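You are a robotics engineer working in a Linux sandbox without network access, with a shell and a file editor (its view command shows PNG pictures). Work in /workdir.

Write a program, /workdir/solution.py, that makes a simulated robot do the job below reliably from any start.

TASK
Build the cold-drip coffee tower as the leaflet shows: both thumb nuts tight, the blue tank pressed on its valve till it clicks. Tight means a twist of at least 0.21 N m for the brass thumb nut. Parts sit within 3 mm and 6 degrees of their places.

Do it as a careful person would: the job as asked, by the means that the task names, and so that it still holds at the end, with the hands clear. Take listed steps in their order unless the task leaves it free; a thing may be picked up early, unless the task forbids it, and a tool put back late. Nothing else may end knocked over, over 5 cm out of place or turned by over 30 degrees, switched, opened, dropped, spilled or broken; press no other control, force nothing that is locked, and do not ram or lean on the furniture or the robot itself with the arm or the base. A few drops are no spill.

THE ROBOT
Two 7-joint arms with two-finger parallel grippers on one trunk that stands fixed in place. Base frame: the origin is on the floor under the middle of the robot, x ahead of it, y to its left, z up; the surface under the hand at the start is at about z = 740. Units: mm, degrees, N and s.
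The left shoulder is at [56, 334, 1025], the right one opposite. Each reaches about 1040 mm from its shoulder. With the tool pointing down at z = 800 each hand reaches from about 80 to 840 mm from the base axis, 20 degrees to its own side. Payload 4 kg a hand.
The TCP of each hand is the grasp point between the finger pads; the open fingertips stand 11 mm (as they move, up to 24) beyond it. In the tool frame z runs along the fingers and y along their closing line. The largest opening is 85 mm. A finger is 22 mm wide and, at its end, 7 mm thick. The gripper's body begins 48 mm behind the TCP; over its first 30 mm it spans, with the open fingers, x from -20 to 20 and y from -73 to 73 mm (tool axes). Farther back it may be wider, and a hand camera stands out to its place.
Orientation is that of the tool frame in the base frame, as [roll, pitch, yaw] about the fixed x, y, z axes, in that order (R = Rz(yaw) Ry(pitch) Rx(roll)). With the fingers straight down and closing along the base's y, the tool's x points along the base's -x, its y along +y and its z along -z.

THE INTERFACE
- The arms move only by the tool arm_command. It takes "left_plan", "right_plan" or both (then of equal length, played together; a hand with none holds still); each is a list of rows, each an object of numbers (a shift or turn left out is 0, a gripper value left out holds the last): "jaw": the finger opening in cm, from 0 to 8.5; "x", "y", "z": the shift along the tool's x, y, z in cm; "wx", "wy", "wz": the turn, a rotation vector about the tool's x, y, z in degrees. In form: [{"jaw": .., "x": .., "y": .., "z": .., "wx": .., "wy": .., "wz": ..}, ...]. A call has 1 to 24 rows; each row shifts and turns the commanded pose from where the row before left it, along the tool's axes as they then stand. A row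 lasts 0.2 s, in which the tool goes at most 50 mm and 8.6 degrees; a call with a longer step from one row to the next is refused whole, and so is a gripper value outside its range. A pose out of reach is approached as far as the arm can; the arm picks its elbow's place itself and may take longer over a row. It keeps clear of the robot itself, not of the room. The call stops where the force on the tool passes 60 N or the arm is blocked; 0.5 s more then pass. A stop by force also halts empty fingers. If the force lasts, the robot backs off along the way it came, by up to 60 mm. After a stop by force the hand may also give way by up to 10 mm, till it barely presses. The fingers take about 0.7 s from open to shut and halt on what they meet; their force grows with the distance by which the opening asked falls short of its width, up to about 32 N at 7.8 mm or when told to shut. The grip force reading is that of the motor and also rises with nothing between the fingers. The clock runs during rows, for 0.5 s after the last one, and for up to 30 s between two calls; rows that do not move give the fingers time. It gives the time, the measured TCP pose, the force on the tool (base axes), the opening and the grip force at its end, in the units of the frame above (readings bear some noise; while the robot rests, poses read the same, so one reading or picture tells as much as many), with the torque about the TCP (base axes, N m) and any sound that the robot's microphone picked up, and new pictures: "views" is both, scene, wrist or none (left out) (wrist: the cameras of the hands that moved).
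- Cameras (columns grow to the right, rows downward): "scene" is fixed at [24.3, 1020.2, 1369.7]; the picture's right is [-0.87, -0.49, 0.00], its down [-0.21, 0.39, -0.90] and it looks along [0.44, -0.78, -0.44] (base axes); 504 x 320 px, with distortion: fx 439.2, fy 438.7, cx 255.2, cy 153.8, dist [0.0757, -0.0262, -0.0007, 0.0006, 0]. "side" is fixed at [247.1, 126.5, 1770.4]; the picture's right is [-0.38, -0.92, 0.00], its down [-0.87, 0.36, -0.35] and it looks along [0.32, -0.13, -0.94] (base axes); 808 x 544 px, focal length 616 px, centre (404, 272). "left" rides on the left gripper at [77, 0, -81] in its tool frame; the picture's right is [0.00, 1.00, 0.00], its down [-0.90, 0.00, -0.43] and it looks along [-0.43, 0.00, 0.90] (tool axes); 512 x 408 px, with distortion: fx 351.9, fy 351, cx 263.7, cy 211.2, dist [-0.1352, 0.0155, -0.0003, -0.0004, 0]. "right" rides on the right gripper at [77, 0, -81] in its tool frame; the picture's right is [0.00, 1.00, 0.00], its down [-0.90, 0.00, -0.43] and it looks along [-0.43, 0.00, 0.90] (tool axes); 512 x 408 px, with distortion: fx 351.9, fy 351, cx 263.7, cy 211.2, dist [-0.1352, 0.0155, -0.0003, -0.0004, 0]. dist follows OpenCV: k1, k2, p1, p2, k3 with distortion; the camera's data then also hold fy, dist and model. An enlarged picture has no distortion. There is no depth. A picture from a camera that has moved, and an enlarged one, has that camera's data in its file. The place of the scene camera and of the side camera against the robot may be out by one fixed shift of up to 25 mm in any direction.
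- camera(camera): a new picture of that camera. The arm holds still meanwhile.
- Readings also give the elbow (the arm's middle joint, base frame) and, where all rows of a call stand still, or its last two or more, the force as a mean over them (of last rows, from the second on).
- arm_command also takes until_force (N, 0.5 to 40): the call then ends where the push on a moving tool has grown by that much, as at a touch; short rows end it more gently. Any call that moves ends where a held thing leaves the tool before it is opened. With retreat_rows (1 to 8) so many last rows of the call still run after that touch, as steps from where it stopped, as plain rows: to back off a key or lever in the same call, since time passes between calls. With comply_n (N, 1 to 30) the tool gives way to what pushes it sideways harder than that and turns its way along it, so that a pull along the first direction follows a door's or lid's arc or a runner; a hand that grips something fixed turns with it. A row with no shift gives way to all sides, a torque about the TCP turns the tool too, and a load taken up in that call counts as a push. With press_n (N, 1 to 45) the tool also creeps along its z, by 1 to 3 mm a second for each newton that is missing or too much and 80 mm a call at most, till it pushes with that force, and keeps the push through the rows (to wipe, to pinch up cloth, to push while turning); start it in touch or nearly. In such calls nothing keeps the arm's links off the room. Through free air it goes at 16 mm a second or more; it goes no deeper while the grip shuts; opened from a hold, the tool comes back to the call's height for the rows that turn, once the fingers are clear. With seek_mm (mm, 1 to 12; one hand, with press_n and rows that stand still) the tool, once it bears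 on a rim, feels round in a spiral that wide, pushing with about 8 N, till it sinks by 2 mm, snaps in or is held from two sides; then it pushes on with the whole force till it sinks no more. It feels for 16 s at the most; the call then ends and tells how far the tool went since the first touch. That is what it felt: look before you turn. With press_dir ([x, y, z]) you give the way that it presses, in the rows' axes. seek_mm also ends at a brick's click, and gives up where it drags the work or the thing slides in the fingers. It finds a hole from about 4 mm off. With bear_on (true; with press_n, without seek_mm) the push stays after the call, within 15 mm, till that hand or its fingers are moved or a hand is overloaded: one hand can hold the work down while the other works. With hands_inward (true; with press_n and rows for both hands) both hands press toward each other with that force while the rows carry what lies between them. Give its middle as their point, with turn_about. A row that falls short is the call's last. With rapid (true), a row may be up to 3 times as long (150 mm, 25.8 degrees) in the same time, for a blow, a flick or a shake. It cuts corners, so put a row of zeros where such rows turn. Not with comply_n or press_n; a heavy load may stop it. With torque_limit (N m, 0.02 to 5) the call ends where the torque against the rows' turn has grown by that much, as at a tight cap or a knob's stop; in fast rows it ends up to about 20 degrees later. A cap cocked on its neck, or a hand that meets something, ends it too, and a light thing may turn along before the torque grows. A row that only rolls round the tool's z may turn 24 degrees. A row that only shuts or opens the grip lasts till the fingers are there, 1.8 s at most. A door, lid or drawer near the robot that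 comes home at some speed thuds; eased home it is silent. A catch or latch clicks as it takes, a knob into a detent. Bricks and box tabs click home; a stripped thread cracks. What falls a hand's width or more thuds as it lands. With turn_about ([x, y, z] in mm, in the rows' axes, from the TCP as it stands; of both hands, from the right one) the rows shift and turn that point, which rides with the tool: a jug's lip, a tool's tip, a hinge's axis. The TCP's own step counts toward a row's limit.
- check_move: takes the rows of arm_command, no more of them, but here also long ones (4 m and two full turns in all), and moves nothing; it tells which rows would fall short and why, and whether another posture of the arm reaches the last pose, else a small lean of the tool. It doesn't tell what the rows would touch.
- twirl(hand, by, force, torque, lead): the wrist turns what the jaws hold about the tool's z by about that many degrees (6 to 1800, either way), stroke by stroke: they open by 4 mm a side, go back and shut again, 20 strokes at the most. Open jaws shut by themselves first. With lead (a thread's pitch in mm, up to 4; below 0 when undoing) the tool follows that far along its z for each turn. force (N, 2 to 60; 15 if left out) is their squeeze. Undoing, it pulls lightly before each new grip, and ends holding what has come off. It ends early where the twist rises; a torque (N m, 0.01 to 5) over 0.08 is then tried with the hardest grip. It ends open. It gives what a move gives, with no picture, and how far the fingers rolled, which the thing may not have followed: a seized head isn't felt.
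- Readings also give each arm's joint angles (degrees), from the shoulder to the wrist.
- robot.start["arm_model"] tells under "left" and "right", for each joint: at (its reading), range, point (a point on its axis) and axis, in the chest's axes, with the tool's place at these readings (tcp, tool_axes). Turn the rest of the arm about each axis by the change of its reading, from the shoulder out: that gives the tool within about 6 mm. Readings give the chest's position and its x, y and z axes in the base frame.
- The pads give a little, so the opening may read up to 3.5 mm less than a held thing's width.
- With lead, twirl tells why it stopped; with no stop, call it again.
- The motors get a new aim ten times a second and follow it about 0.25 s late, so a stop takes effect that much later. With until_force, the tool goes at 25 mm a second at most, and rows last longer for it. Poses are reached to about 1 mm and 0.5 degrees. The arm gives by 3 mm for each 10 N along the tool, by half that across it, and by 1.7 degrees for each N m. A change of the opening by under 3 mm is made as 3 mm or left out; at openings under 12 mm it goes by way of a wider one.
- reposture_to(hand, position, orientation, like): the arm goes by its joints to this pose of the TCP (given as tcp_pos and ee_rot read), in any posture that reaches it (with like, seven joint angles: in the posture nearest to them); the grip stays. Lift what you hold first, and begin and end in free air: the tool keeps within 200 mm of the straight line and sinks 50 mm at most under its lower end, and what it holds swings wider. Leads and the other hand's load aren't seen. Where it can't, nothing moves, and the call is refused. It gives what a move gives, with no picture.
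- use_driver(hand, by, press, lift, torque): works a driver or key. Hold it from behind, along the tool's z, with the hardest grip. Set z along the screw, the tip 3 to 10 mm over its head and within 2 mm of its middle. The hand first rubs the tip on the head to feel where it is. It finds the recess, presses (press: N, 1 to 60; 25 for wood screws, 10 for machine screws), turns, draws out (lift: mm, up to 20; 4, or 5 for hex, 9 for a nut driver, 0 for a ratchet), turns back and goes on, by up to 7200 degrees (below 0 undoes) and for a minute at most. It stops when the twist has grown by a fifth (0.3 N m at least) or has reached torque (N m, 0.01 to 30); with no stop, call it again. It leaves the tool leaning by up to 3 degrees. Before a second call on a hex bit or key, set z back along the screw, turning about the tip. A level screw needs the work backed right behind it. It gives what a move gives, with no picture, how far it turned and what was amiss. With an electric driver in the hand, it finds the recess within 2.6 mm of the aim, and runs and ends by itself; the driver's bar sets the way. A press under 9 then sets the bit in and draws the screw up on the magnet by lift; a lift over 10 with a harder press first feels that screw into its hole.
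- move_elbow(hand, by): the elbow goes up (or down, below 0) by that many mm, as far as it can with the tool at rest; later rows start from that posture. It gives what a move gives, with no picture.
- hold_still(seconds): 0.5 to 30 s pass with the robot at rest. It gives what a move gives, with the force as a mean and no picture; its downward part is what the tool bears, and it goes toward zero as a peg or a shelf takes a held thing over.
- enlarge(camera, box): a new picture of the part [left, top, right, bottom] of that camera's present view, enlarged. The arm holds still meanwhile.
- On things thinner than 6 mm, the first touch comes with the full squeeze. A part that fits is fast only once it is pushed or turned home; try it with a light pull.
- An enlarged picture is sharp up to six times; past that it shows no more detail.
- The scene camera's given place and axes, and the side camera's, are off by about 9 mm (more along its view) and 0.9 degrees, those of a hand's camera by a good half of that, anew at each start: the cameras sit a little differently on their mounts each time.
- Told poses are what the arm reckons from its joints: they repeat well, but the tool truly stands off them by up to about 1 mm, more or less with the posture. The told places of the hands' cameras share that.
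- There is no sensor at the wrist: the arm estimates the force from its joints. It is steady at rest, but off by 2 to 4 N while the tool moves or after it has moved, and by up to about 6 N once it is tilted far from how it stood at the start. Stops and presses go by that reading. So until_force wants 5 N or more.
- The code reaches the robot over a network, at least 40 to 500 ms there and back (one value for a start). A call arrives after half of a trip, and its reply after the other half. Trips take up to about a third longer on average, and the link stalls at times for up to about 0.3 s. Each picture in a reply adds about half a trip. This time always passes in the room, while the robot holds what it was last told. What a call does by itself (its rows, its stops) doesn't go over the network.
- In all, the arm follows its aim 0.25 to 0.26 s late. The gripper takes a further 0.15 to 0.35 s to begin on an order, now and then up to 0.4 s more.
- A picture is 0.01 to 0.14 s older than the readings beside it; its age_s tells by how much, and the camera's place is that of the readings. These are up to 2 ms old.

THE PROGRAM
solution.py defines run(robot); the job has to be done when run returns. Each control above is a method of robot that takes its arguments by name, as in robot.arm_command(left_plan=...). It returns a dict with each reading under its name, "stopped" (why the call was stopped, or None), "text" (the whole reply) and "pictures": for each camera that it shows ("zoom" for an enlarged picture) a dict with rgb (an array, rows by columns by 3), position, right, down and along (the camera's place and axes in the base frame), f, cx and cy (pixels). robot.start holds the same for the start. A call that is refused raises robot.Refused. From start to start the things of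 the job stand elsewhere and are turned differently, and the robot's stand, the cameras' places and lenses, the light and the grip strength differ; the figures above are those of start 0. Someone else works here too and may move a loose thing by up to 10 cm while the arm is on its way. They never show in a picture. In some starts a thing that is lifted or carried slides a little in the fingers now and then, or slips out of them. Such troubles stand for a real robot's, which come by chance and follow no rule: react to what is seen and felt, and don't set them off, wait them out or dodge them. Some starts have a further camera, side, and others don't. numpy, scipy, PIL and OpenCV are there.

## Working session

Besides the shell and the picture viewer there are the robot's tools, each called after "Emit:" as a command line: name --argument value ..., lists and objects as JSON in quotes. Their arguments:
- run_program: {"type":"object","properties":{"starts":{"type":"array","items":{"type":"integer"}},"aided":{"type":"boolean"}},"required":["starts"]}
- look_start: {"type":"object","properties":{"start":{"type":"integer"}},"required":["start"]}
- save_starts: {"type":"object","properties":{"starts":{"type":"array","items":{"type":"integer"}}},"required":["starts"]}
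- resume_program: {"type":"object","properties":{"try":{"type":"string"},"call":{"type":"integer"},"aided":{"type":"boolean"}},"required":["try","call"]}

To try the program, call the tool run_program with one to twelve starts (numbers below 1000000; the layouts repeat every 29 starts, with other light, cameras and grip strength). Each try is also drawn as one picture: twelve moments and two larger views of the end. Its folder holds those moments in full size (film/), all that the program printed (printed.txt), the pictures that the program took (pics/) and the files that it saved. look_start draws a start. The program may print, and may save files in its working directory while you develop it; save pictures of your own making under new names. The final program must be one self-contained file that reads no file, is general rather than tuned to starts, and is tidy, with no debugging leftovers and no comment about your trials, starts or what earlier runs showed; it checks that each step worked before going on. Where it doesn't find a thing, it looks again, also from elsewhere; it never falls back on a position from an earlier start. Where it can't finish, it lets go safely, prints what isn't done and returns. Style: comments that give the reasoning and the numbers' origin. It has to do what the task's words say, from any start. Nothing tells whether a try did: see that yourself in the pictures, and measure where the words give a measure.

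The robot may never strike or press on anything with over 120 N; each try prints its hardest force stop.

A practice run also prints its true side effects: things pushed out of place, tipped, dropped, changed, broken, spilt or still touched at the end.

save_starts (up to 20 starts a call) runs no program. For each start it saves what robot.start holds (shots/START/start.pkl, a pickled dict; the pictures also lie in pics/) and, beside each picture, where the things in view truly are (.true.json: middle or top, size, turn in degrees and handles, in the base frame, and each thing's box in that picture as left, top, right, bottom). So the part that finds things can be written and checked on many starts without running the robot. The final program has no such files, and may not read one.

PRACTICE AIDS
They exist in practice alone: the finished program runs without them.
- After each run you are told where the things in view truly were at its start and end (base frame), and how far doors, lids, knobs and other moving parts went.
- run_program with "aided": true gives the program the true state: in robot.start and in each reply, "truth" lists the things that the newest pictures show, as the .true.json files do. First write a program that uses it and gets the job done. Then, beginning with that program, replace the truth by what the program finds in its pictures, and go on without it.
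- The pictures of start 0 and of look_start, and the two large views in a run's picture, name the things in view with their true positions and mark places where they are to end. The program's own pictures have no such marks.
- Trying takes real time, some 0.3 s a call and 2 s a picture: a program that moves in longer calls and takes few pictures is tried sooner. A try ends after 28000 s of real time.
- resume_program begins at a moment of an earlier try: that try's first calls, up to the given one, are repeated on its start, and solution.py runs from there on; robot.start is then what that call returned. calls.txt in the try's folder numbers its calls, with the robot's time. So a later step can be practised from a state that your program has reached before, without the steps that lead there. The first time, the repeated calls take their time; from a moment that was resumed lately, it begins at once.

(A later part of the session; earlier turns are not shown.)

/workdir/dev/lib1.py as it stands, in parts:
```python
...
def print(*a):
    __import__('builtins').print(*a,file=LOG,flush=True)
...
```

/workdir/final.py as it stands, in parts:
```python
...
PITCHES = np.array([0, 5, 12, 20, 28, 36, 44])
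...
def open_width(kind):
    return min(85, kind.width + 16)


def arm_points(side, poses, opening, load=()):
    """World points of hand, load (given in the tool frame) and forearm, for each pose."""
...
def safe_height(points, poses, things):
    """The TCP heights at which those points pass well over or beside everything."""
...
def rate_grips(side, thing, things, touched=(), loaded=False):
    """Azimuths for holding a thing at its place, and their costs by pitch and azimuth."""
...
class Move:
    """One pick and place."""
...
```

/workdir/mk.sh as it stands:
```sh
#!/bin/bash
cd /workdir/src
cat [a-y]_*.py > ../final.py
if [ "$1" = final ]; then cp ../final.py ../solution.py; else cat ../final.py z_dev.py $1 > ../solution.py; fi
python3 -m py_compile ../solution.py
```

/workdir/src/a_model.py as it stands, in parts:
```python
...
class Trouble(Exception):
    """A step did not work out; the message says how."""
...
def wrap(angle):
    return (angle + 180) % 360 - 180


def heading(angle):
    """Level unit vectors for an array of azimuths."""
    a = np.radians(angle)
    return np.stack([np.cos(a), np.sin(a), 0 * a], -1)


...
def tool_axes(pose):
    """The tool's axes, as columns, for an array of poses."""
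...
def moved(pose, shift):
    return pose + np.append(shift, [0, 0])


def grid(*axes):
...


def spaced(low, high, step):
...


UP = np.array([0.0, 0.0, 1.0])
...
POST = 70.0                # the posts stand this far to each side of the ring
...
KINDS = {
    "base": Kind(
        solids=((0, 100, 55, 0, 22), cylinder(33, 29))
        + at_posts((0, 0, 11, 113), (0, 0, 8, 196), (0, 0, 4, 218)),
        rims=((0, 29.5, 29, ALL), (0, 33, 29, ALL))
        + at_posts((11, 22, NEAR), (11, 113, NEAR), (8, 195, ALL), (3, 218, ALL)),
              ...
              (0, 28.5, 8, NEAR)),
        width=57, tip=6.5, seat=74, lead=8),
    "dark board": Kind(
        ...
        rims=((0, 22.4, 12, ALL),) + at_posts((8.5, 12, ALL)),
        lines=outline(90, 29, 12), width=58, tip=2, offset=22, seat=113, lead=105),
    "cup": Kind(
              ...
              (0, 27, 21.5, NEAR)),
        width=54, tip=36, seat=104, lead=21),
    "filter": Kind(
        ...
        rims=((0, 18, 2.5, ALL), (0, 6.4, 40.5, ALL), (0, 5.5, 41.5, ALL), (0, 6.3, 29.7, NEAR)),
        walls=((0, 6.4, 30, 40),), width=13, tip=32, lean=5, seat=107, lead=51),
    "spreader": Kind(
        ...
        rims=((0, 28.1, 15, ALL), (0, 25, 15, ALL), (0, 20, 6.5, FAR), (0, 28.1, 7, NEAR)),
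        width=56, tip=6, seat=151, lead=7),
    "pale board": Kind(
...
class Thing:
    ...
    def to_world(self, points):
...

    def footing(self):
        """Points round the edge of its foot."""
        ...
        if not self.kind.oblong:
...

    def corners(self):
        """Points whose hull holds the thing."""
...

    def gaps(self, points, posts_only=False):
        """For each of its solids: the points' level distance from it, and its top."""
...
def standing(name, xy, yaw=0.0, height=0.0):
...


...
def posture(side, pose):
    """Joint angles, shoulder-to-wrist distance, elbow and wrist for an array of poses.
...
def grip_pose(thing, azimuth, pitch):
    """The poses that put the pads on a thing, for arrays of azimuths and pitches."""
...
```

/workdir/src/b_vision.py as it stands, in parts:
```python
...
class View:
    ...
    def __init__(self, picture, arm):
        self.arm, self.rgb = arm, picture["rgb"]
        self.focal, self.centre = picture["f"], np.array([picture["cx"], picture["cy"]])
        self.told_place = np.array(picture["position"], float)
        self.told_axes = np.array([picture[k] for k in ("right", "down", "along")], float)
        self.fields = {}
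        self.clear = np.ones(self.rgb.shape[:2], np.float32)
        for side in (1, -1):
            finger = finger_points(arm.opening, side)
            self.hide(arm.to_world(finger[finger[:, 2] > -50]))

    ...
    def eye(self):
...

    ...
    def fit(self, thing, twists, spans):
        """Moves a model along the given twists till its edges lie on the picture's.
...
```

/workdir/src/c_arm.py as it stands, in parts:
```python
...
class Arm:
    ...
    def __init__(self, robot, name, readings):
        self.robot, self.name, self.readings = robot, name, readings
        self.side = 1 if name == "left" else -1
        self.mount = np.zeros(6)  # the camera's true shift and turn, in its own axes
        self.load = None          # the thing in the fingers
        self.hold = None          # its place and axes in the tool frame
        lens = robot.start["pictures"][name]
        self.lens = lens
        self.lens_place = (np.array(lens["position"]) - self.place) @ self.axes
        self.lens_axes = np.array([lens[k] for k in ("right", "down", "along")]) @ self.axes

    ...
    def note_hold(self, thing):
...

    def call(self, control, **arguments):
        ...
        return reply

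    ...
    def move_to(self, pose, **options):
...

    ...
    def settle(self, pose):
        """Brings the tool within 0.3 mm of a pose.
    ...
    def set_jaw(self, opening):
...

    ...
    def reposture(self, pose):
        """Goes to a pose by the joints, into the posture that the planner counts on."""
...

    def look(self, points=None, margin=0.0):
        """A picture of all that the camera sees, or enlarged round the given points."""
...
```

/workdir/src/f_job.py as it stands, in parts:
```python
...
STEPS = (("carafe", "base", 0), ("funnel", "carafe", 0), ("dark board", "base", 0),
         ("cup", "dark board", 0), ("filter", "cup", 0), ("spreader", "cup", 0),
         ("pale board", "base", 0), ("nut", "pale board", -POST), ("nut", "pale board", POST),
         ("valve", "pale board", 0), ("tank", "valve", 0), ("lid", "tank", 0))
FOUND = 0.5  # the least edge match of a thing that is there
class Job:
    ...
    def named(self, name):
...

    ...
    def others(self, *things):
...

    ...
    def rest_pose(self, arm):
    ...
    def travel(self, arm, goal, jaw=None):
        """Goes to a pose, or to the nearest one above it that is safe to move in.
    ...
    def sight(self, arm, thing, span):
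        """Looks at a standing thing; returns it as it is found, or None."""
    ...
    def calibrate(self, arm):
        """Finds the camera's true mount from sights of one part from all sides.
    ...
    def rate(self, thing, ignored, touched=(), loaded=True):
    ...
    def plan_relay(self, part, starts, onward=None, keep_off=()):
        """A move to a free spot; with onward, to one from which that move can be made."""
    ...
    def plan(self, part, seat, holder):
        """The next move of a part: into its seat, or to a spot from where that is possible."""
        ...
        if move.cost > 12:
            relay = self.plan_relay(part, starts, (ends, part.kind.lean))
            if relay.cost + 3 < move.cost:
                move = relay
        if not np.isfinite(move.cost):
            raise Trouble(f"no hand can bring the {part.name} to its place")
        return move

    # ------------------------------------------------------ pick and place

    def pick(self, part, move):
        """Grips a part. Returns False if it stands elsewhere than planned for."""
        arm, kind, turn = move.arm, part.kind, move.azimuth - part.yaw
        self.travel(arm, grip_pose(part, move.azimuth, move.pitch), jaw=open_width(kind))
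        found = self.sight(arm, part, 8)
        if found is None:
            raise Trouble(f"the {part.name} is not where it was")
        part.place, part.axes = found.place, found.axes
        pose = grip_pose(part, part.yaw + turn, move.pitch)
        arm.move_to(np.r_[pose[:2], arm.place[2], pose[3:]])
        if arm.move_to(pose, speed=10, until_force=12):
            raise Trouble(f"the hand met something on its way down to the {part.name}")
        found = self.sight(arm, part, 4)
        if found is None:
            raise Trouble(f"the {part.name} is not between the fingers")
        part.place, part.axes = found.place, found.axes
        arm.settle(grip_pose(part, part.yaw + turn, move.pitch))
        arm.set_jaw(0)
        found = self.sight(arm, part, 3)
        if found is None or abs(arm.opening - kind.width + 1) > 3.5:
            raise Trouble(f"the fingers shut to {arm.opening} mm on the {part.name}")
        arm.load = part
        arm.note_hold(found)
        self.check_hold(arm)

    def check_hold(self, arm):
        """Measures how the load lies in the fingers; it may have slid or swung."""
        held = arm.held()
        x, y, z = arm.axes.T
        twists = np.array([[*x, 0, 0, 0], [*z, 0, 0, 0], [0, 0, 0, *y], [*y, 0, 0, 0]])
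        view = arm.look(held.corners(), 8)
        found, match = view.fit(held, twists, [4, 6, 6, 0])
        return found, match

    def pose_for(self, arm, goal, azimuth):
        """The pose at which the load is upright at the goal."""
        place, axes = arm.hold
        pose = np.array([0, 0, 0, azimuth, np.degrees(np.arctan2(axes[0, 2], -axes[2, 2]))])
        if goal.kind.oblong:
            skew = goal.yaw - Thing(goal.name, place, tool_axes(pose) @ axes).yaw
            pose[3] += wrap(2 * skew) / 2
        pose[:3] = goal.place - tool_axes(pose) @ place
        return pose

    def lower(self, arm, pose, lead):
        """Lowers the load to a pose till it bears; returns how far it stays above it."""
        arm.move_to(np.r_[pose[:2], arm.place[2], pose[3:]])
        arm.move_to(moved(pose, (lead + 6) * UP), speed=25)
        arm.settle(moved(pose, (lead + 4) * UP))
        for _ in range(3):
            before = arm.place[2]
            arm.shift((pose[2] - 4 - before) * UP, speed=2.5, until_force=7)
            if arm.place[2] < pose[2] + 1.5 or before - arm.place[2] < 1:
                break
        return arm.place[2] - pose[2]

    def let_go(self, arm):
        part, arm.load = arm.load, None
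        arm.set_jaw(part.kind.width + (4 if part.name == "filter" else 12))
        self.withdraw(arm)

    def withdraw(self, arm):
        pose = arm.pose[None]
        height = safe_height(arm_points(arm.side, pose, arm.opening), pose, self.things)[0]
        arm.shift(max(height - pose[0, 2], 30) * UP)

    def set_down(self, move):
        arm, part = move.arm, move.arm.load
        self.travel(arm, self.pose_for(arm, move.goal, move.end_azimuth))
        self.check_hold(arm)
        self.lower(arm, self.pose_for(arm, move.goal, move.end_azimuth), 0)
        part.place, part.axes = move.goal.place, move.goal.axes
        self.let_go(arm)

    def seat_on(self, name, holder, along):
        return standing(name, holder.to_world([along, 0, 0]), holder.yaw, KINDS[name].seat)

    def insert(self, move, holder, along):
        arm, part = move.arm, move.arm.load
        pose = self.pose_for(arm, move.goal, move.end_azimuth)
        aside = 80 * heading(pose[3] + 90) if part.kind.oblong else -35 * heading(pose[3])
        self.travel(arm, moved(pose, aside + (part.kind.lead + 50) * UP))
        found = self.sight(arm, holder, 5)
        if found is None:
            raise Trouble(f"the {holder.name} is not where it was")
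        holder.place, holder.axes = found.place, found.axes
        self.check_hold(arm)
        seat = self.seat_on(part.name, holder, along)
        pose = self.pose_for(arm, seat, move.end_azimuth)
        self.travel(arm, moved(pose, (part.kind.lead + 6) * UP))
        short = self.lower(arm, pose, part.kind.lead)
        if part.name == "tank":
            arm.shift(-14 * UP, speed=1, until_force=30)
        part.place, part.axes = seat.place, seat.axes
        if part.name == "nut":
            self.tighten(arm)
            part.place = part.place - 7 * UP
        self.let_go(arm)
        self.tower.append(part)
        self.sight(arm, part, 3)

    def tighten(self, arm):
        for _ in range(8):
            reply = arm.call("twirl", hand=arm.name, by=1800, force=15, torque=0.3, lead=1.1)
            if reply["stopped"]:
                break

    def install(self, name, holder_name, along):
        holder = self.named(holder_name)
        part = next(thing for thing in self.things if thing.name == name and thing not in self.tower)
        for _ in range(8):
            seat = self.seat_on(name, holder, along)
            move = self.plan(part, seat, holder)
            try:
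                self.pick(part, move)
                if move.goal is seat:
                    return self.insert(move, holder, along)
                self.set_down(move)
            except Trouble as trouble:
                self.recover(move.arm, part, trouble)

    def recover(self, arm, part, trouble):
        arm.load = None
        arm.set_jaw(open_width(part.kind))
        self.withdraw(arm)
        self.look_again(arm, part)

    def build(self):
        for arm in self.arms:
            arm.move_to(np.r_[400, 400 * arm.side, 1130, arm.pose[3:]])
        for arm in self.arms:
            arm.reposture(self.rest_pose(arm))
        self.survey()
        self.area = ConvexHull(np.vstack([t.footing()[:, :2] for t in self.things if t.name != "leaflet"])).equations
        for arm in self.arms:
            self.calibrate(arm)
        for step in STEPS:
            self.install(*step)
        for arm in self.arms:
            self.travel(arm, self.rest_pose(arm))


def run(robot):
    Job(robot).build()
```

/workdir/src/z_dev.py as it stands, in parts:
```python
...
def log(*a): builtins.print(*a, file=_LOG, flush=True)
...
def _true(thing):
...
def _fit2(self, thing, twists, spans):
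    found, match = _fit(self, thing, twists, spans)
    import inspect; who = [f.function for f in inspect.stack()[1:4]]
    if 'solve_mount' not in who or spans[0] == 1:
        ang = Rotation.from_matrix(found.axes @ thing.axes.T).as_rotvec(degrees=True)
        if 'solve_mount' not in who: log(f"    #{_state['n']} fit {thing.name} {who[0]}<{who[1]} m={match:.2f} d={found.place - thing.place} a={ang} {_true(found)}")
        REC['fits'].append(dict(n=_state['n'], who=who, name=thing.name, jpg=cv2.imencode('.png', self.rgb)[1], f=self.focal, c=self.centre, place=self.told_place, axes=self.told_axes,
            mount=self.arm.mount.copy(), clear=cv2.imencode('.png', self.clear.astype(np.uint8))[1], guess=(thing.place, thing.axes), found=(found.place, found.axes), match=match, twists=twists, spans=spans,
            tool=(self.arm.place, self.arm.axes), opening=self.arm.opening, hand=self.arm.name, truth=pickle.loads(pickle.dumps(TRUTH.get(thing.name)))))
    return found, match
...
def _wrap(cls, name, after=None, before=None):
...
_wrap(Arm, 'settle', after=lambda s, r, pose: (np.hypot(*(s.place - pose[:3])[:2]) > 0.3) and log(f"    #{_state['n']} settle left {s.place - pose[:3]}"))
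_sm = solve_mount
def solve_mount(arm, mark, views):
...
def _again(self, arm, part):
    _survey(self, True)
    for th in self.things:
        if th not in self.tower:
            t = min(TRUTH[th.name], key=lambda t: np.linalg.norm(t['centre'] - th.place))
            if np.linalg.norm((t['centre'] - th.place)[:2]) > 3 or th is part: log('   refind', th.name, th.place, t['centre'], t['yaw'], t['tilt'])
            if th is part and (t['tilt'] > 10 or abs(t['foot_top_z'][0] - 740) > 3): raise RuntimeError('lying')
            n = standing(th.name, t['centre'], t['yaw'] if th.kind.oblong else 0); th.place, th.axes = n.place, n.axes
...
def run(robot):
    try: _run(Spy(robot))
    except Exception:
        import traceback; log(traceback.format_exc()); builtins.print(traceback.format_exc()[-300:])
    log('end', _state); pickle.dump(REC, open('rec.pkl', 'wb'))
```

View /workdir/pics/a.png

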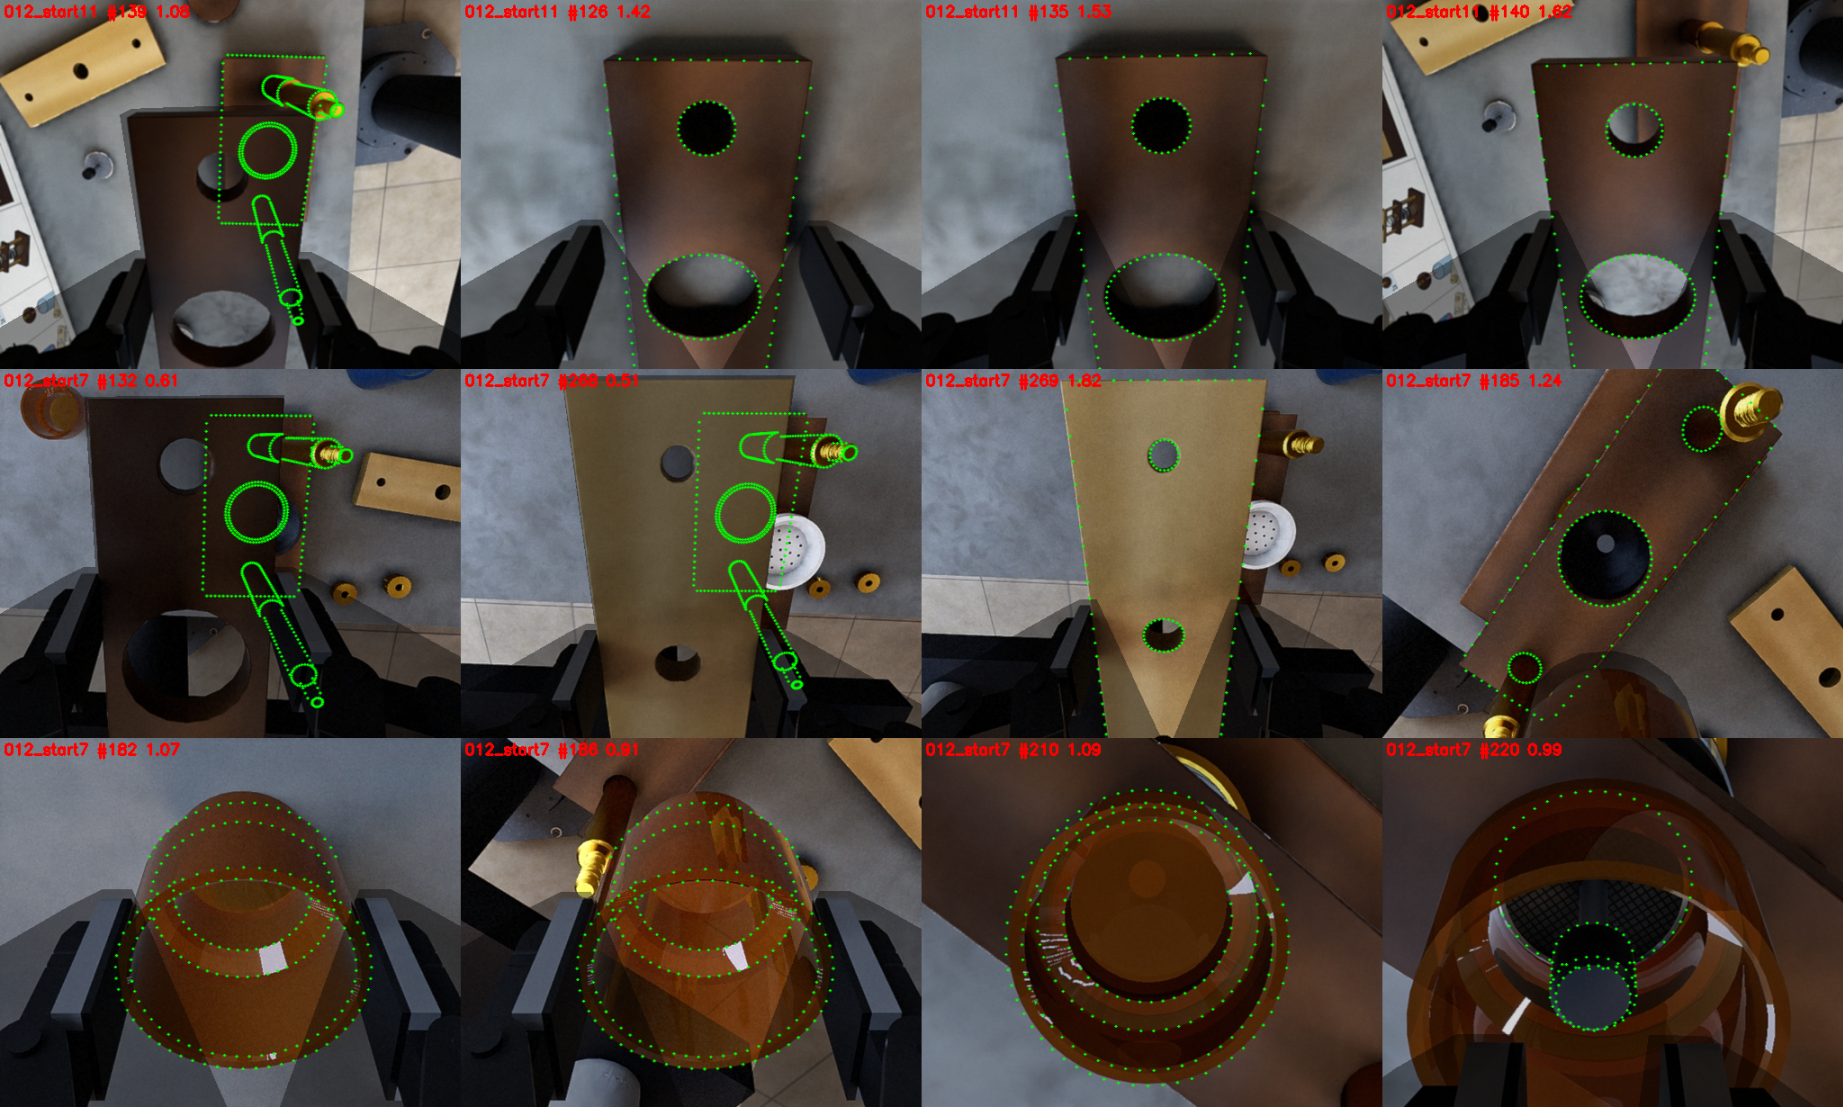

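```bash
cd /workdir/src; python3 - <<'E'
s=open('a_model.py').read()
s=s.replace("tip=2, offset=22, seat=113, lead=105","tip=2, offset=22, seat=112, lead=106").replace("width=54, tip=36, seat=104, lead=21","width=54, tip=36, seat=102, lead=22")
s=s.replace("lean=5, seat=107, lead=51","lean=5, seat=105.5, lead=51").replace("width=56, tip=6, seat=151, lead=7","width=56, tip=6.5, seat=149, lead=7").replace("tip=6.5, seat=74","tip=7.5, seat=74")
open('a_model.py','w').write(s)
s=open('b_vision.py').read()
s=s.replace("finger[finger[:, 2] > -50]","finger[(finger[:, 2] > -50) & (abs(finger[:, 1]) >= arm.opening / 2)]")
open('b_vision.py','w').write(s)
s=open('c_arm.py').read()
s=s.replace("""        self.hold = None          # its place and axes in the tool frame
""","""        self.hold = None          # its place and axes in the tool frame
        self.bias = np.zeros(3)   # how far a sight of it in the air is off, in that frame
""")
open('c_arm.py','w').write(s)
s=open('f_job.py').read()
a=s.index("    # ------------------------------------------------------ pick and place"); b=s.index("def run(robot)")
s=s[:a]+'''    # ------------------------------------------------------ pick and place

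    def update(self, arm, thing, span):
        """Corrects a thing's place from a look at it."""
        found = self.sight(arm, thing, span)
        if found is None:
            raise Trouble(f"the {thing.name} is not where it should be")
        thing.place, thing.axes = found.place, found.axes

    def grip(self, part, move):
        """Puts the fingers on a part, with a look from above, before and after they shut."""
        arm, kind, turn = move.arm, part.kind, move.azimuth - part.yaw
        self.travel(arm, grip_pose(part, move.azimuth, move.pitch), jaw=open_width(kind))
        self.update(arm, part, 8)
        pose = grip_pose(part, part.yaw + turn, move.pitch)
        arm.move_to(np.r_[pose[:2], arm.place[2], pose[3:]])
        if arm.move_to(pose, speed=10, until_force=12):
            raise Trouble(f"the hand met something on its way down to the {part.name}")
        self.update(arm, part, 4)
        arm.settle(grip_pose(part, part.yaw + turn, move.pitch))
        arm.set_jaw(0)
        if abs(arm.opening - kind.width + 1) > 3.5:
            raise Trouble(f"the fingers shut to {arm.opening} mm on the {part.name}")

    def pick(self, part, move):
        arm = move.arm
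        self.grip(part, move)
        # On the table its height is known, which pins its place in the hand better than
        # its size in the picture does. The difference serves for the sights in the air.
        self.update(arm, part, 3)
        arm.load, arm.bias = part, np.zeros(3)
        arm.note_hold(part)
        on_table = arm.hold[0]
        self.check_hold(arm)
        arm.bias = arm.hold[0] - on_table
        arm.note_hold(part)
        if arm.shift(40 * UP, speed=8):
            raise Trouble(f"the {part.name} did not come up with the hand")

    def check_hold(self, arm):
        """Measures how the load lies in the fingers; it may have slid or swung."""
        held = arm.held()
        x, y, z = arm.axes.T
        twists = np.block([[np.array([x, z, y, 0 * y, 0 * y]), np.array([0 * y, 0 * y, 0 * y, y, z])]])
        view = arm.look(held.corners(), 8)
        held.place = held.place + arm.axes @ arm.bias
        found, match = view.fit(held, twists[[0, 1, 3]], [5, 7, 8])
        if match < FOUND * 2:
            found, match = view.fit(held, twists[[0, 1, 3]], [12, 18, 25])
        count = 5 if held.kind.oblong else 4
        found, match = view.fit(found, twists[:count], [0.5] * count)
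        if match < FOUND:
            raise Trouble(f"the {held.name} is not seen in the fingers")
        found.place = found.place - arm.axes @ arm.bias
        arm.note_hold(found)

    def pose_for(self, arm, goal, azimuth):
        """The pose at which the load is upright at the goal."""
        place, axes = arm.hold
        pose = np.array([0, 0, 0, azimuth, np.degrees(np.arctan2(axes[0, 2], -axes[2, 2]))])
        if goal.kind.oblong:
            skew = goal.yaw - Thing(goal.name, place, tool_axes(pose) @ axes).yaw
            pose[3] += wrap(2 * skew) / 2
        pose[:3] = goal.place - tool_axes(pose) @ place
        return pose

    def lower(self, arm, pose, lead):
        """Lowers the load till it bears; returns how far it then is above the pose."""
        arm.settle(moved(pose, (lead + 4) * UP))
        force = 7  # the least that the arm's force estimate can tell from its own friction
        for _ in range(4):
            before = arm.place[2]
            arm.shift((pose[2] - 6 - before) * UP, speed=2.5, until_force=force)
            short = arm.place[2] - pose[2]
            if short < 2 or (before - arm.place[2] < 1 and (short > lead - 3 or force > 7)):
                break
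            if short < lead - 3:  # in its guide but sticking
                force = 13
        if arm.opening < arm.load.kind.width - 5:
            raise Trouble(f"the {arm.load.name} left the fingers")
        return short

    def hover(self, arm, goal, azimuth, lead):
        """Brings the load just over its goal; returns the pose that puts it there."""
        self.travel(arm, moved(self.pose_for(arm, goal, azimuth), (lead + 8) * UP))
        self.check_hold(arm)
        pose = self.pose_for(arm, goal, azimuth)
        arm.move_to(np.r_[pose[:2], arm.place[2], pose[3:]])
        if arm.move_to(moved(pose, (lead + 8) * UP), speed=10, until_force=12):
            raise Trouble(f"the {goal.name} met something on its way down")
        return pose

    def let_go(self, arm):
        part, arm.load = arm.load, None
        arm.set_jaw(part.kind.width + (4 if part.name == "filter" else 12))  # little room inside the cup
        self.withdraw(arm)

    def withdraw(self, arm):
        pose = arm.pose[None]
        load = [(arm.held().footing() - arm.place) @ arm.axes] if arm.load else []
        height = safe_height(arm_points(arm.side, pose, arm.opening, load), pose, self.others(arm.load))[0]
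        arm.shift(max(height - pose[0, 2], 5) * UP, speed=10 if arm.load else 25)

    def set_down(self, move):
        arm, part = move.arm, move.arm.load
        pose = self.hover(arm, move.goal, move.end_azimuth, 0)
        if abs(self.lower(arm, pose, 0)) > 4:
            raise Trouble(f"the {part.name} did not meet the table")
        part.place, part.axes = move.goal.place, move.goal.axes
        self.let_go(arm)

    # ------------------------------------------------------------ assembly

    def seat_on(self, name, holder, along):
        return standing(name, holder.to_world([along, 0, 0]), holder.yaw, KINDS[name].seat)

    def look_at(self, arm, thing, azimuth, span=5):
        """Measures a thing from straight above, with the hand turned as it will work there."""
        pose = np.r_[thing.place + (thing.kind.top + 60) * UP - 60 * heading(azimuth), azimuth, 0]
        self.travel(arm, pose, jaw=85)
        self.update(arm, thing, span)

    def insert(self, move, holder, along):
        """Puts the load into its seat, judged by the depth at which it bears."""
        arm, part = move.arm, move.arm.load
        kind = part.kind
        for attempt in range(4):
            if not kind.oblong:
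                # Held back a little, the load leaves the camera a view of its seat.
                pose = self.pose_for(arm, self.seat_on(part.name, holder, along), move.end_azimuth)
                self.travel(arm, moved(pose, (kind.lead + 50) * UP - 35 * heading(pose[3])))
                self.update(arm, holder, 5)
            seat = self.seat_on(part.name, holder, along)
            pose = self.hover(arm, seat, move.end_azimuth, kind.lead)
            short = self.lower(arm, pose, kind.lead)
            if abs(short) < (5 if part.name == "tank" else 3):
                break
            self.withdraw(arm)
        else:
            raise Trouble(f"the {part.name} does not go into its seat")
        part.place, part.axes = seat.place, seat.axes
        if part.name == "tank":
            self.press_home(arm)
        if part.name == "nut":
            self.tighten(arm, part)
        self.let_go(arm)
        self.update(arm, part, 3)
        self.tower.append(part)

    def press_home(self, arm):
        arm.shift(-14 * UP, speed=1, until_force=30)

    def tighten(self, arm, nut):
        for _ in range(8):
            reply = arm.call("twirl", hand=arm.name, by=1800, force=15, torque=0.3, lead=1.1)
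            found, match = arm.look(nut.corners(), 6).fit(nut, np.eye(6)[:3], [2, 2, 8])
            if reply["stopped"]:
                break
        nut.place = nut.place - 7 * UP

    def install(self, name, holder_name, along):
        holder = self.named(holder_name)
        part = next(thing for thing in self.things if thing.name == name and thing not in self.tower)
        for _ in range(8):
            seat = self.seat_on(name, holder, along)
            move = self.plan(part, seat, holder)
            try:
                if move.goal is seat and part.kind.oblong:  # a board in the hand hides the posts
                    self.look_at(move.arm, holder, move.end_azimuth)
                self.pick(part, move)
                if move.goal is seat:
                    return self.insert(move, holder, along)
                self.set_down(move)
            except Trouble as trouble:
                self.recover(move.arm, part, trouble)
        raise Trouble(f"the {name} could not be put in place")

    def recover(self, arm, part, trouble):
        if arm.load and arm.opening > part.kind.width - 5:
            raise trouble
        arm.load = None
        arm.set_jaw(max(arm.opening, open_width(part.kind)))
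        self.withdraw(arm)
        self.look_again(arm, part)

    # ----------------------------------------------------- the base's place

    def overreach(self, places, yaws):
        """The greatest stretch that upright work on the posts and between them calls for."""
        spots = places[:, None] + np.array([-POST, 0, POST])[:, None] * heading(yaws)[:, None]
        poses = np.concatenate([spots + 260 * UP, np.zeros(spots.shape[:2] + (2,))], -1)
        return np.min([posture(arm.side, poses)[1] for arm in self.arms], 0).max(1)

    def plan_slide(self):
        """The least slide that brings the base in reach, and the parts that lie in its way."""
        base = self.base
        shifts = grid(spaced(-180, 0, 12), spaced(-100, 100, 20), spaced(-60, 60, 12))
        shifts = shifts[self.overreach(base.place + shifts * [1, 1, 0], base.yaw + shifts[:, 2]) < 710]
        best = np.inf, None, None
        for shift in shifts[np.linalg.norm(shifts, axis=1).argsort()][:300]:
            stages = [standing("base", (base.place + t * shift)[:2], base.yaw + t * shift[2])
                      for t in np.linspace(0.1, 1, 10)]
            swept = np.vstack([stage.footing() for stage in stages])
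            blockers = [thing for thing in self.others(base) if next(thing.gaps(swept))[0].min() < 12]
            cost = np.linalg.norm(shift) + sum(
                np.inf if thing.name in ("tube", "leaflet") else 160 if thing.name == "valve" else 80
                for thing in blockers)
            if cost < best[0]:
                best = cost, stages, blockers
        if best[1] is None:
            raise Trouble("the base is out of reach and hemmed in")
        return best[1:]

    def slide_base(self, goal):
        """Draws the base along the table by its ring."""
        base, best = self.base, Move(np.inf)
        for arm in self.arms:
            azimuths, costs = rate_grips(arm.side, base, self.things)
            end_azimuths, end_costs = rate_grips(arm.side, goal, [*self.others(base), goal])
            totals = np.where(PITCHES[:, None] <= base.kind.lean, costs + end_costs, np.inf)
            i, j = np.unravel_index(totals.argmin(), totals.shape)
            if totals[i, j] < best.cost:
                best = Move(totals[i, j], arm, PITCHES[i], azimuths[j], end_azimuths[j], goal)
        if best.arm is None:
            raise Trouble("no hand can take the base by its ring")
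        arm = best.arm
        self.grip(base, best)
        arm.move_to(np.r_[grip_pose(goal, best.end_azimuth, best.pitch)[:2], arm.place[2],
                          best.end_azimuth, best.pitch], speed=5)
        base.place, base.axes = goal.place, goal.axes
        arm.set_jaw(open_width(base.kind))
        self.withdraw(arm)
        self.look_at(arm, base, best.end_azimuth, 20)

    def bring_base_in_reach(self):
        """The nuts and boards need an upright hand, which reaches less far than a leaning one."""
        for _ in range(8):
            if self.overreach(self.base.place[None], np.array([self.base.yaw]))[0] < 722:
                return
            stages, blockers = self.plan_slide()
            if not blockers:
                self.slide_base(stages[-1])
                continue
            part = blockers[0]
            move = self.plan_relay(part, self.rate(part, part), keep_off=stages)
            if move.arm is None:
                raise Trouble(f"there is no room to put the {part.name} out of the base's way")
            try:
                self.pick(part, move)
                self.set_down(move)
            except Trouble as trouble:
                self.recover(move.arm, part, trouble)

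    def build(self):
        for arm in self.arms:
            arm.move_to(np.r_[400, 400 * arm.side, 1130, arm.pose[3:]])
        for arm in self.arms:
            arm.reposture(self.rest_pose(arm))
        self.survey()
        self.area = ConvexHull(np.vstack([t.footing()[:, :2] for t in self.things if t.name != "leaflet"])).equations
        for arm in self.arms:
            self.calibrate(arm)
        self.bring_base_in_reach()
        for step in STEPS:
            self.install(*step)
        for arm in self.arms:
            self.travel(arm, self.rest_pose(arm))


'''+s[b:]
open('f_job.py','w').write(s)
s=open('z_dev.py').read()
s=s.replace("""        if 'solve_mount' not in who: log(f"    #{_state['n']} fit {thing.name} {who[0]}<{who[1]} m={match:.2f} d={found.place - thing.place} a={ang} {_true(found)}")""",
"""        if who[0] not in ('solve_mount', 'check_hold') and 'solve_mount' not in who: log(f"    #{_state['n']} fit {thing.name} {who[2] if who[1] == 'update' else who[0]} m={match:.2f} d={found.place - thing.place}" + (f" a={ang[2]:.2f}" if thing.kind.oblong else '') + f" {_true(found)}")
        _state['match'] = match""")
s=s.replace("inspect.stack()[1:4]","inspect.stack(0)[1:5]")
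s=s.replace("_sm = solve_mount","""def _h0(s, arm): _state['hold'] = arm.hold
def _h1(s, r, arm):
    p, a = _state.pop('hold'); log(f"    #{_state['n']} hold {arm.load.name} m={_state['match']:.2f} d={arm.hold[0] - p} a={Rotation.from_matrix(arm.hold[1] @ a.T).as_rotvec(degrees=True)} {_true(arm.held())}")
_wrap(Job, 'check_hold', before=_h0, after=_h1)
_wrap(Job, 'plan_slide', after=lambda s, r: log('  slide', s.base.place, round(s.base.yaw), '->', r[0][-1].place, round(r[0][-1].yaw), [t.name for t in r[1]]))
_sm = solve_mount""")
s=s.replace("builtins.print(traceback.format_exc()[-300:])","builtins.print(traceback.format_exc().strip().split('\\n')[-1][:200])").replace("log(traceback.format_exc());","log('\\n'.join(l for l in traceback.format_exc().split('\\n') if not l.startswith('    ') and ' in g' not in l)[-700:]);")
s=s.replace("if th is part and (t['tilt'] > 10 or","if th is part and (10 < t['tilt'] < (170 if th.kind.oblong else 999) or")
open('z_dev.py','w').write(s)
E
/workdir/mk.sh
```

```text
(no output)
```

Emit:
run_program --starts '[0,3,5,11]' --aided true

```text
start 0: the program ran to its end; ended at 472 s after 321 calls; force stops 0; side effects: dt upper is still touched; picture: runs/013_start0/film.png
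truly, at the start (base frame, mm): tower base middle [585.0, -19.0, 849.0], turned -89.0 degrees; clear carafe middle [386.0, 224.0, 770.0], turned 93.0 degrees; black funnel middle [513.0, 252.0, 748.0], turned -127.0 degrees; dark shelf board middle [451.0, 26.0, 746.0], turned -74.0 degrees; amber grounds cup middle [502.0, 366.0, 767.0], turned -151.0 degrees; mesh filter middle [719.0, -11.0, 761.0], turned 171.0 degrees; white drip spreader middle [644.0, 321.0, 747.0], turned 113.0 degrees; pale shelf board middle [487.0, -417.0, 746.0], turned -23.0 degrees; steel drip valve middle [562.0, -254.0, 761.0], turned 50.0 degrees; wooden tank lid middle [760.0, -216.0, 752.0], turned 39.0 degrees; brass thumb nut middle [351.0, -22.0, 747.0], turned -124.0 degrees; brass thumb nut middle [417.0, -168.0, 747.0], turned 177.0 degrees; blue water tank middle [670.0, 173.0, 773.0], turned -41.0 degrees
truly, at the end (base frame, mm): tower base middle [585.0, -19.0, 849.0], turned -89.0 degrees; clear carafe middle [585.0, -18.0, 792.0], turned 57.0 degrees; black funnel middle [585.0, -18.0, 822.0], turned -141.0 degrees; dark shelf board middle [585.0, -19.0, 858.0], turned -89.0 degrees; amber grounds cup middle [584.0, -18.0, 869.0], turned 180.0 degrees; mesh filter middle [584.0, -17.0, 866.0], turned 179.0 degrees; white drip spreader middle [585.0, -18.0, 896.0], turned 83.0 degrees; pale shelf board middle [585.0, -26.0, 978.0], turned 91.0 degrees; steel drip valve middle [562.0, -254.0, 761.0], turned 50.0 degrees; wooden tank lid middle [760.0, -216.0, 752.0], turned 39.0 degrees; brass thumb nut middle [351.0, -22.0, 747.0], turned -124.0 degrees; brass thumb nut middle [417.0, -168.0, 747.0], turned 177.0 degrees; blue water tank middle [670.0, 173.0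, 773.0], turned -41.0 degrees; leaflet middle [914.0, 60.0, 873.0], turned -88.0 degrees
<run_path>.Trouble: the pale board does not go into its seat

start 3: the program ran to its end; ended at 178 s after 95 calls; force stops 0; side effects: none; picture: runs/013_start3/film.png
truly, at the start (base frame, mm): tower base middle [695.0, 56.0, 849.0], turned -100.0 degrees; clear carafe middle [519.0, 274.0, 770.0], turned 103.0 degrees; black funnel middle [530.0, 402.0, 748.0], turned -78.0 degrees; dark shelf board middle [674.0, 449.0, 746.0], turned -104.0 degrees; amber grounds cup middle [511.0, 88.0, 767.0], turned -23.0 degrees; mesh filter middle [821.0, 296.0, 761.0], turned -82.0 degrees; white drip spreader middle [673.0, 246.0, 747.0], turned -157.0 degrees; pale shelf board middle [562.0, -76.0, 746.0], turned -98.0 degrees; steel drip valve middle [773.0, -309.0, 761.0], turned 127.0 degrees; wooden tank lid middle [687.0, -231.0, 752.0], turned 29.0 degrees; brass thumb nut middle [603.0, -246.0, 747.0], turned 35.0 degrees; brass thumb nut middle [485.0, -34.0, 747.0], turned 82.0 degrees; blue water tank middle [719.0, -121.0, 773.0], turned -32.0 degrees
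truly, at the end (base frame, mm): tower base middle [695.0, 56.0, 849.0], turned -100.0 degrees; clear carafe middle [519.0, 274.0, 770.0], turned 103.0 degrees; black funnel middle [530.0, 402.0, 748.0], turned -78.0 degrees; dark shelf board middle [674.0, 449.0, 746.0], turned -104.0 degrees; amber grounds cup middle [511.0, 88.0, 767.0], turned -23.0 degrees; mesh filter middle [821.0, 296.0, 761.0], turned -82.0 degrees; white drip spreader middle [673.0, 246.0, 747.0], turned -157.0 degrees; pale shelf board middle [582.0, -120.0, 746.0], turned -60.0 degrees; steel drip valve middle [773.0, -309.0, 761.0], turned 127.0 degrees; wooden tank lid middle [687.0, -231.0, 752.0], turned 29.0 degrees; brass thumb nut middle [603.0, -246.0, 747.0], turned 35.0 degrees; brass thumb nut middle [485.0, -34.0, 747.0], turned 82.0 degrees; blue water tank middle [719.0, -121.0, 773.0], turned -32.0 degrees
<run_path>.Trouble: no hand can take the base by its ring

start 5: the program ran to its end; ended at 218 s after 108 calls; force stops 0; side effects: dt cup is still touched; dt nut0 is still touched; picture: runs/013_start5/film.png
truly, at the start (base frame, mm): tower base middle [729.0, -75.0, 849.0], turned 180.0 degrees; clear carafe middle [838.0, 141.0, 770.0], turned -10.0 degrees; black funnel middle [541.0, 9.0, 748.0], turned 120.0 degrees; dark shelf board middle [695.0, 179.0, 746.0], turned -22.0 degrees; amber grounds cup middle [526.0, 236.0, 767.0], turned -177.0 degrees; mesh filter middle [472.0, 130.0, 761.0], turned -81.0 degrees; white drip spreader middle [634.0, 69.0, 747.0], turned -78.0 degrees; pale shelf board middle [802.0, -294.0, 746.0], turned -96.0 degrees; steel drip valve middle [527.0, -234.0, 761.0], turned 20.0 degrees;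 wooden tank lid middle [691.0, -353.0, 752.0], turned 132.0 degrees; brass thumb nut middle [594.0, -123.0, 747.0], turned 96.0 degrees; brass thumb nut middle [587.0, -366.0, 747.0], turned -19.0 degrees; blue water tank middle [707.0, -580.0, 773.0], turned -176.0 degrees
truly, at the end (base frame, mm): tower base middle [729.0, -75.0, 849.0], turned 180.0 degrees; clear carafe middle [838.0, 141.0, 770.0], turned -10.0 degrees; black funnel middle [541.0, 9.0, 748.0], turned 120.0 degrees; dark shelf board middle [695.0, 179.0, 746.0], turned -22.0 degrees; amber grounds cup middle [568.0, 160.0, 768.0], turned 175.0 degrees; mesh filter middle [472.0, 130.0, 761.0], turned -81.0 degrees; white drip spreader middle [634.0, 69.0, 747.0], turned -78.0 degrees; pale shelf board middle [802.0, -294.0, 746.0], turned -96.0 degrees; steel drip valve middle [527.0, -234.0, 761.0], turned 20.0 degrees; wooden tank lid middle [691.0, -353.0, 752.0], turned 132.0 degrees; brass thumb nut middle [561.0, 119.0, 796.0], turned 81.0 degrees; brass thumb nut middle [587.0, -366.0, 747.0], turned -19.0 degrees; blue water tank middle [707.0, -580.0, 773.0], turned -176.0 degrees
<run_path>.Trouble: the nut met something on its way down

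start 11: the program ran to its end; ended at 976 s after 441 calls; force stops 0; side effects: none; picture: runs/013_start11/film.png
truly, at the start (base frame, mm): tower base middle [492.0, -81.0, 849.0], turned 84.0 degrees; clear carafe middle [504.0, 176.0, 770.0], turned -69.0 degrees; black funnel middle [500.0, 72.0, 748.0], turned 9.0 degrees; dark shelf board middle [669.0, 83.0, 746.0], turned 142.0 degrees; amber grounds cup middle [534.0, 277.0, 767.0], turned -123.0 degrees; mesh filter middle [709.0, -85.0, 761.0], turned -129.0 degrees; white drip spreader middle [666.0, 222.0, 747.0], turned -68.0 degrees; pale shelf board middle [692.0, -194.0, 746.0], turned 15.0 degrees; steel drip valve middle [521.0, -490.0, 761.0], turned 44.0 degrees; wooden tank lid middle [536.0, -249.0, 752.0], turned -157.0 degrees; brass thumb nut middle [554.0, -339.0, 747.0], turned 128.0 degrees; brass thumb nut middle [678.0, -378.0, 747.0], turned 52.0 degrees; blue water tank middle [834.0, -299.0, 773.0], turned -169.0 degrees
truly, at the end (base frame, mm): tower base middle [492.0, -81.0, 849.0], turned 84.0 degrees; clear carafe middle [493.0, -81.0, 792.0], turned -68.0 degrees; black funnel middle [494.0, -81.0, 822.0], turned -12.0 degrees; dark shelf board middle [493.0, -81.0, 858.0], turned 84.0 degrees; amber grounds cup middle [494.0, -80.0, 869.0], turned -153.0 degrees; mesh filter middle [494.0, -80.0, 866.0], turned -113.0 degrees; white drip spreader middle [494.0, -80.0, 896.0], turned -97.0 degrees; pale shelf board middle [493.0, -81.0, 942.0], turned 84.0 degrees; steel drip valve middle [493.0, -81.0, 947.0], turned 82.0 degrees; wooden tank lid middle [494.0, -80.0, 1027.0], turned -104.0 degrees; brass thumb nut middle [485.0, -150.0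, 955.0], turned 128.0 degrees; brass thumb nut middle [500.0, -11.0, 955.0], turned 72.0 degrees; blue water tank middle [493.0, -81.0, 985.0], turned -138.0 degrees
```

```bash
cd /workdir; cat runs/013_start0/log.txt | grep -v ' grip m=\|touch' | cut -c1-170 | sed 's/ tilt 0//'
```

```text
  mount left True on funnel [-0.01 -0.32  6.35  0.51 -0.36  0.63] rms [0.13 0.29 0.49] err [-0.57  0.91  0.  ]
  mount right True on nut [-0.69  0.35 -2.   -0.51  0.11  0.28] rms [0.16 0.17 0.66] err [ 1.08 -0.62  0.  ]
== #63 t=111.2 install ('carafe', 'base', 0)
  plan carafe at [386. 224.] right pitch 0 az 68->31 cost 4.1 
    #70 fit carafe pick m=1.19 d=[0.5  0.06 0.  ] err [ 0.62 -0.38  0.  ]
    #71 hold carafe m=1.82 d=[ 0.23 -0.06 -1.01] a=[-0.   -0.25  0.  ] err [ 0.71 -0.02  1.01]
    #75 fit base insert m=1.54 d=[ 0.92 -0.    0.  ] a=0.31 err [ 0.92 -0.    0.  ] dyaw 0.3
    #77 hold carafe m=1.72 d=[ 0.63 -0.13 -0.38] a=[-0. -0.  0.] err [ 0.58 -0.38 -0.02]
    #86 settle left [ 0.32  0.09 -0.12]
  #87 lower short 0.6 lateral [ 0.22 -0.01] F [-1.8, 1.0, -0.2]
    #90 fit carafe insert m=1.39 d=[-0.09 -0.06  0.  ] err [ 0.83 -0.07  0.  ]
== #90 t=150.4 install ('funnel', 'carafe', 0)
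  plan funnel at [512.43 252.91] left pitch 0 az -30->-44 cost 2.5 
    #104 settle left [ 0.14 -0.66 -0.36]
    #106 fit funnel pick m=2.06 d=[-0.22 -0.28  0.  ] err [-0.86  0.48  0.  ]
    #107 hold funnel m=2.17 d=[-0.11 -0.    0.16] a=[0.   0.06 0.  ] err [-0.96  0.54 -0.16]
    #111 fit carafe insert m=1.52 d=[-1.31  1.53  0.  ] err [-0.48  1.47  0.  ]
    #113 hold funnel m=2.28 d=[0.78 0.34 0.07] a=[0.   0.13 0.  ] err [-0.93  0.52 -0.46]
    #122 settle left [-0.74 -0.06 -0.46]
  #123 lower short -0.1 lateral [-0.04 -0.46] F [-0.4, 2.3, 3.2]
    #126 fit funnel insert m=2.15 d=[-0.44  0.41  0.  ] err [-0.92  0.87  0.  ]
== #126 t=199.4 install ('dark board', 'base', 0)
  plan dark board at [451.  26.] right pitch 0 az 106->91 cost 4.8 
    #130 fit base look_at m=1.16 d=[ 0.   -1.25  0.  ] a=-0.13 err [ 0.92 -1.25  0.  ] dyaw 0.2
    #144 fit dark board pick m=1.42 d=[ 0.31 -0.62  0.  ] a=0.04 err [ 0.81 -1.06  0.  ] dyaw 0.1
    #145 hold dark board m=2.14 d=[ 0.98 -0.25 -1.12] a=[ 0.   -0.08  0.15] err [ 0.3  -0.17  1.12] dyaw -0.0
    #149 hold dark board m=2.09 d=[ 0.23 -0.06  0.  ] a=[ 0.   -0.11  0.11] err [ 0.98 -1.49  0.4 ] tilt 1 dyaw 0.2
  #156 lower short -0.1 lateral [-0.32  0.2 ] F [-1.2, 1.2, -0.1]
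    #159 fit dark board insert m=1.12 d=[-0.5   0.75  0.  ] a=0.23 err [ 0.42 -0.5   0.  ] dyaw 0.4
== #159 t=253.9 install ('cup', 'dark board', 0)
  plan cup at [502. 366.] left pitch 0 az -15->-44 cost 2.4 
    #171 fit cup pick m=1.51 d=[-0.06  0.78  0.  ] err [-0.72  0.56  0.  ]
    #172 hold cup m=1.67 d=[-0.59 -0.    0.43] a=[ 0.  -0.4  0. ] err [-1.11  0.67 -0.43]
    #176 fit dark board insert m=1.55 d=[-1.    1.88  0.  ] a=-0.30 err [-0.58  1.37  0.  ] dyaw 0.1
    #179 hold cup m=1.29 d=[-0.4   0.31 -0.13] a=[ 0.  -0.4 -0. ] err [-0.94  1.1  -0.46]
  #184 lower short 0.2 lateral [ 0.12 -0.35] F [-0.6, 3.9, 10.1]
    #187 fit cup insert m=1.57 d=[ 0.03 -0.09  0.  ] err [-0.54  1.28  0.  ]
== #187 t=296.7 install ('filter', 'cup', 0)
  plan filter at [719. -11.] right pitch 5 az 30->39 cost 7.4 
    #202 fit filter pick m=1.30 d=[ 0.12 -0.38  0.  ] err [ 0.22 -0.66  0.  ]
    #203 hold filter m=1.32 d=[ 0.18  0.   -0.35] a=[ 0.  -0.1 -0. ] err [ 0.38 -0.57  0.36]
    #207 fit cup insert m=2.08 d=[ 1.19 -1.19  0.  ] err [0.64 0.09 0.  ]
    #209 hold filter m=1.36 d=[0.25 0.37 0.05] a=[ 0.  -0.3 -0. ] err [ 0.14 -1.09  0.67]
  #216 lower short 0.2 lateral [0.19 0.77] F [-2.8, 0.5, 7.1]
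    #219 fit filter insert m=1.00 d=[-1.28  0.94  0.  ] err [ 0.36 -0.97  0.5 ]
== #219 t=340.6 install ('spreader', 'cup', 0)
  plan spreader at [644. 321.] left pitch 0 az -15->-44 cost 2.4 
    #230 fit spreader pick m=2.11 d=[0.41 1.   0.  ] err [-0.84  0.44 -0.5 ]
    #231 hold spreader m=2.30 d=[-0.19  0.    0.28] a=[ 0. -0. -0.] err [-1.02  0.49 -0.78]
    #235 fit cup insert m=1.52 d=[-2.16  1.59  0.  ] err [-0.51  0.68  0.  ]
    #237 hold spreader m=2.13 d=[-0.08  0.59 -0.78] a=[0.   0.06 0.  ] err [-1.05  0.72  0.28]
  #246 lower short 0.6 lateral [ 0.14 -0.16] F [1.5, 1.6, 4.5]
    #249 fit spreader insert m=2.35 d=[0.16 0.25 0.  ] err [-1.36  0.93  0.5 ]
== #249 t=380.6 install ('pale board', 'base', 0)
  plan pale board at [ 487. -417.] right pitch 0 az -23->91 cost 3.1 
    #253 fit base look_at m=0.63 d=[-0.25 -5.63  0.  ] a=0.13 err [ 0.67 -6.88  0.  ] dyaw 0.3
    #265 settle left [0.34 0.39 0.3 ]
    #267 fit pale board pick m=2.19 d=[0.31 0.56 0.  ] a=0.04 err [0.38 0.38 0.  ] dyaw -0.3
    #268 hold pale board m=2.54 d=[ 0.09 -0.   -0.56] a=[-0.    0.15  0.04] err [0.44 0.34 0.56] dyaw -0.3
    #272 hold pale board m=2.22 d=[ 0.11  0.25 -0.19] a=[-0.   -0.08  0.08] err [-0.23 -0.56  0.39] dyaw 0.1
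    #281 settle left [ 0.63  0.17 -0.21]
  #283 lower short 22.1 lateral [0.43 0.67] F [-0.5, -0.7, 0.3]
    #286 hold pale board m=2.26 d=[-0.48 -0.12 -0.13] a=[-0.   -0.19 -0.11] err [ 0.81 -0.16 -0.09] tilt 1 dyaw 0.2
    #295 settle left [-0.19 -0.54  0.21]
  #297 lower short 22.3 lateral [ 0.01 -0.24] F [-1.4, 0.1, -0.9]
    #300 hold pale board m=2.23 d=[-0.12  0.06  0.19] a=[-0.    0.04 -0.  ] err [ 0.59 -0.36  0.52] dyaw 0.2
  #306 lower short 22.2 lateral [0.18 0.33] F [-1.4, 0.0, 0.4]
    #309 hold pale board m=2.23 d=[ 0.11  0.19 -0.19] a=[ 0.   -0.08 -0.  ] err [ 0.81 -0.54  0.61] dyaw 0.3
    #318 settle left [ 0.56 -0.13 -0.39]
  #320 lower short 22.3 lateral [-0.04 -0.33] F [-1.8, 0.6, -0.5]
  !! #321 the pale board does not go into its seat
Traceback (most recent call last):
  File "solution.py", line 1230, in run
  File "solution.py", line 1132, in run
  File "solution.py", line 1126, in build
  File "solution.py", line 1036, in install
  File "solution.py", line 1041, in recover
  File "solution.py", line 1033, in install
  File "solution.py", line 1001, in insert
<run_path>.Trouble: the pale board does not go into its seat

end {'n': 321, 't': 472.4, 'match': np.float64(2.233064826921717)}
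```

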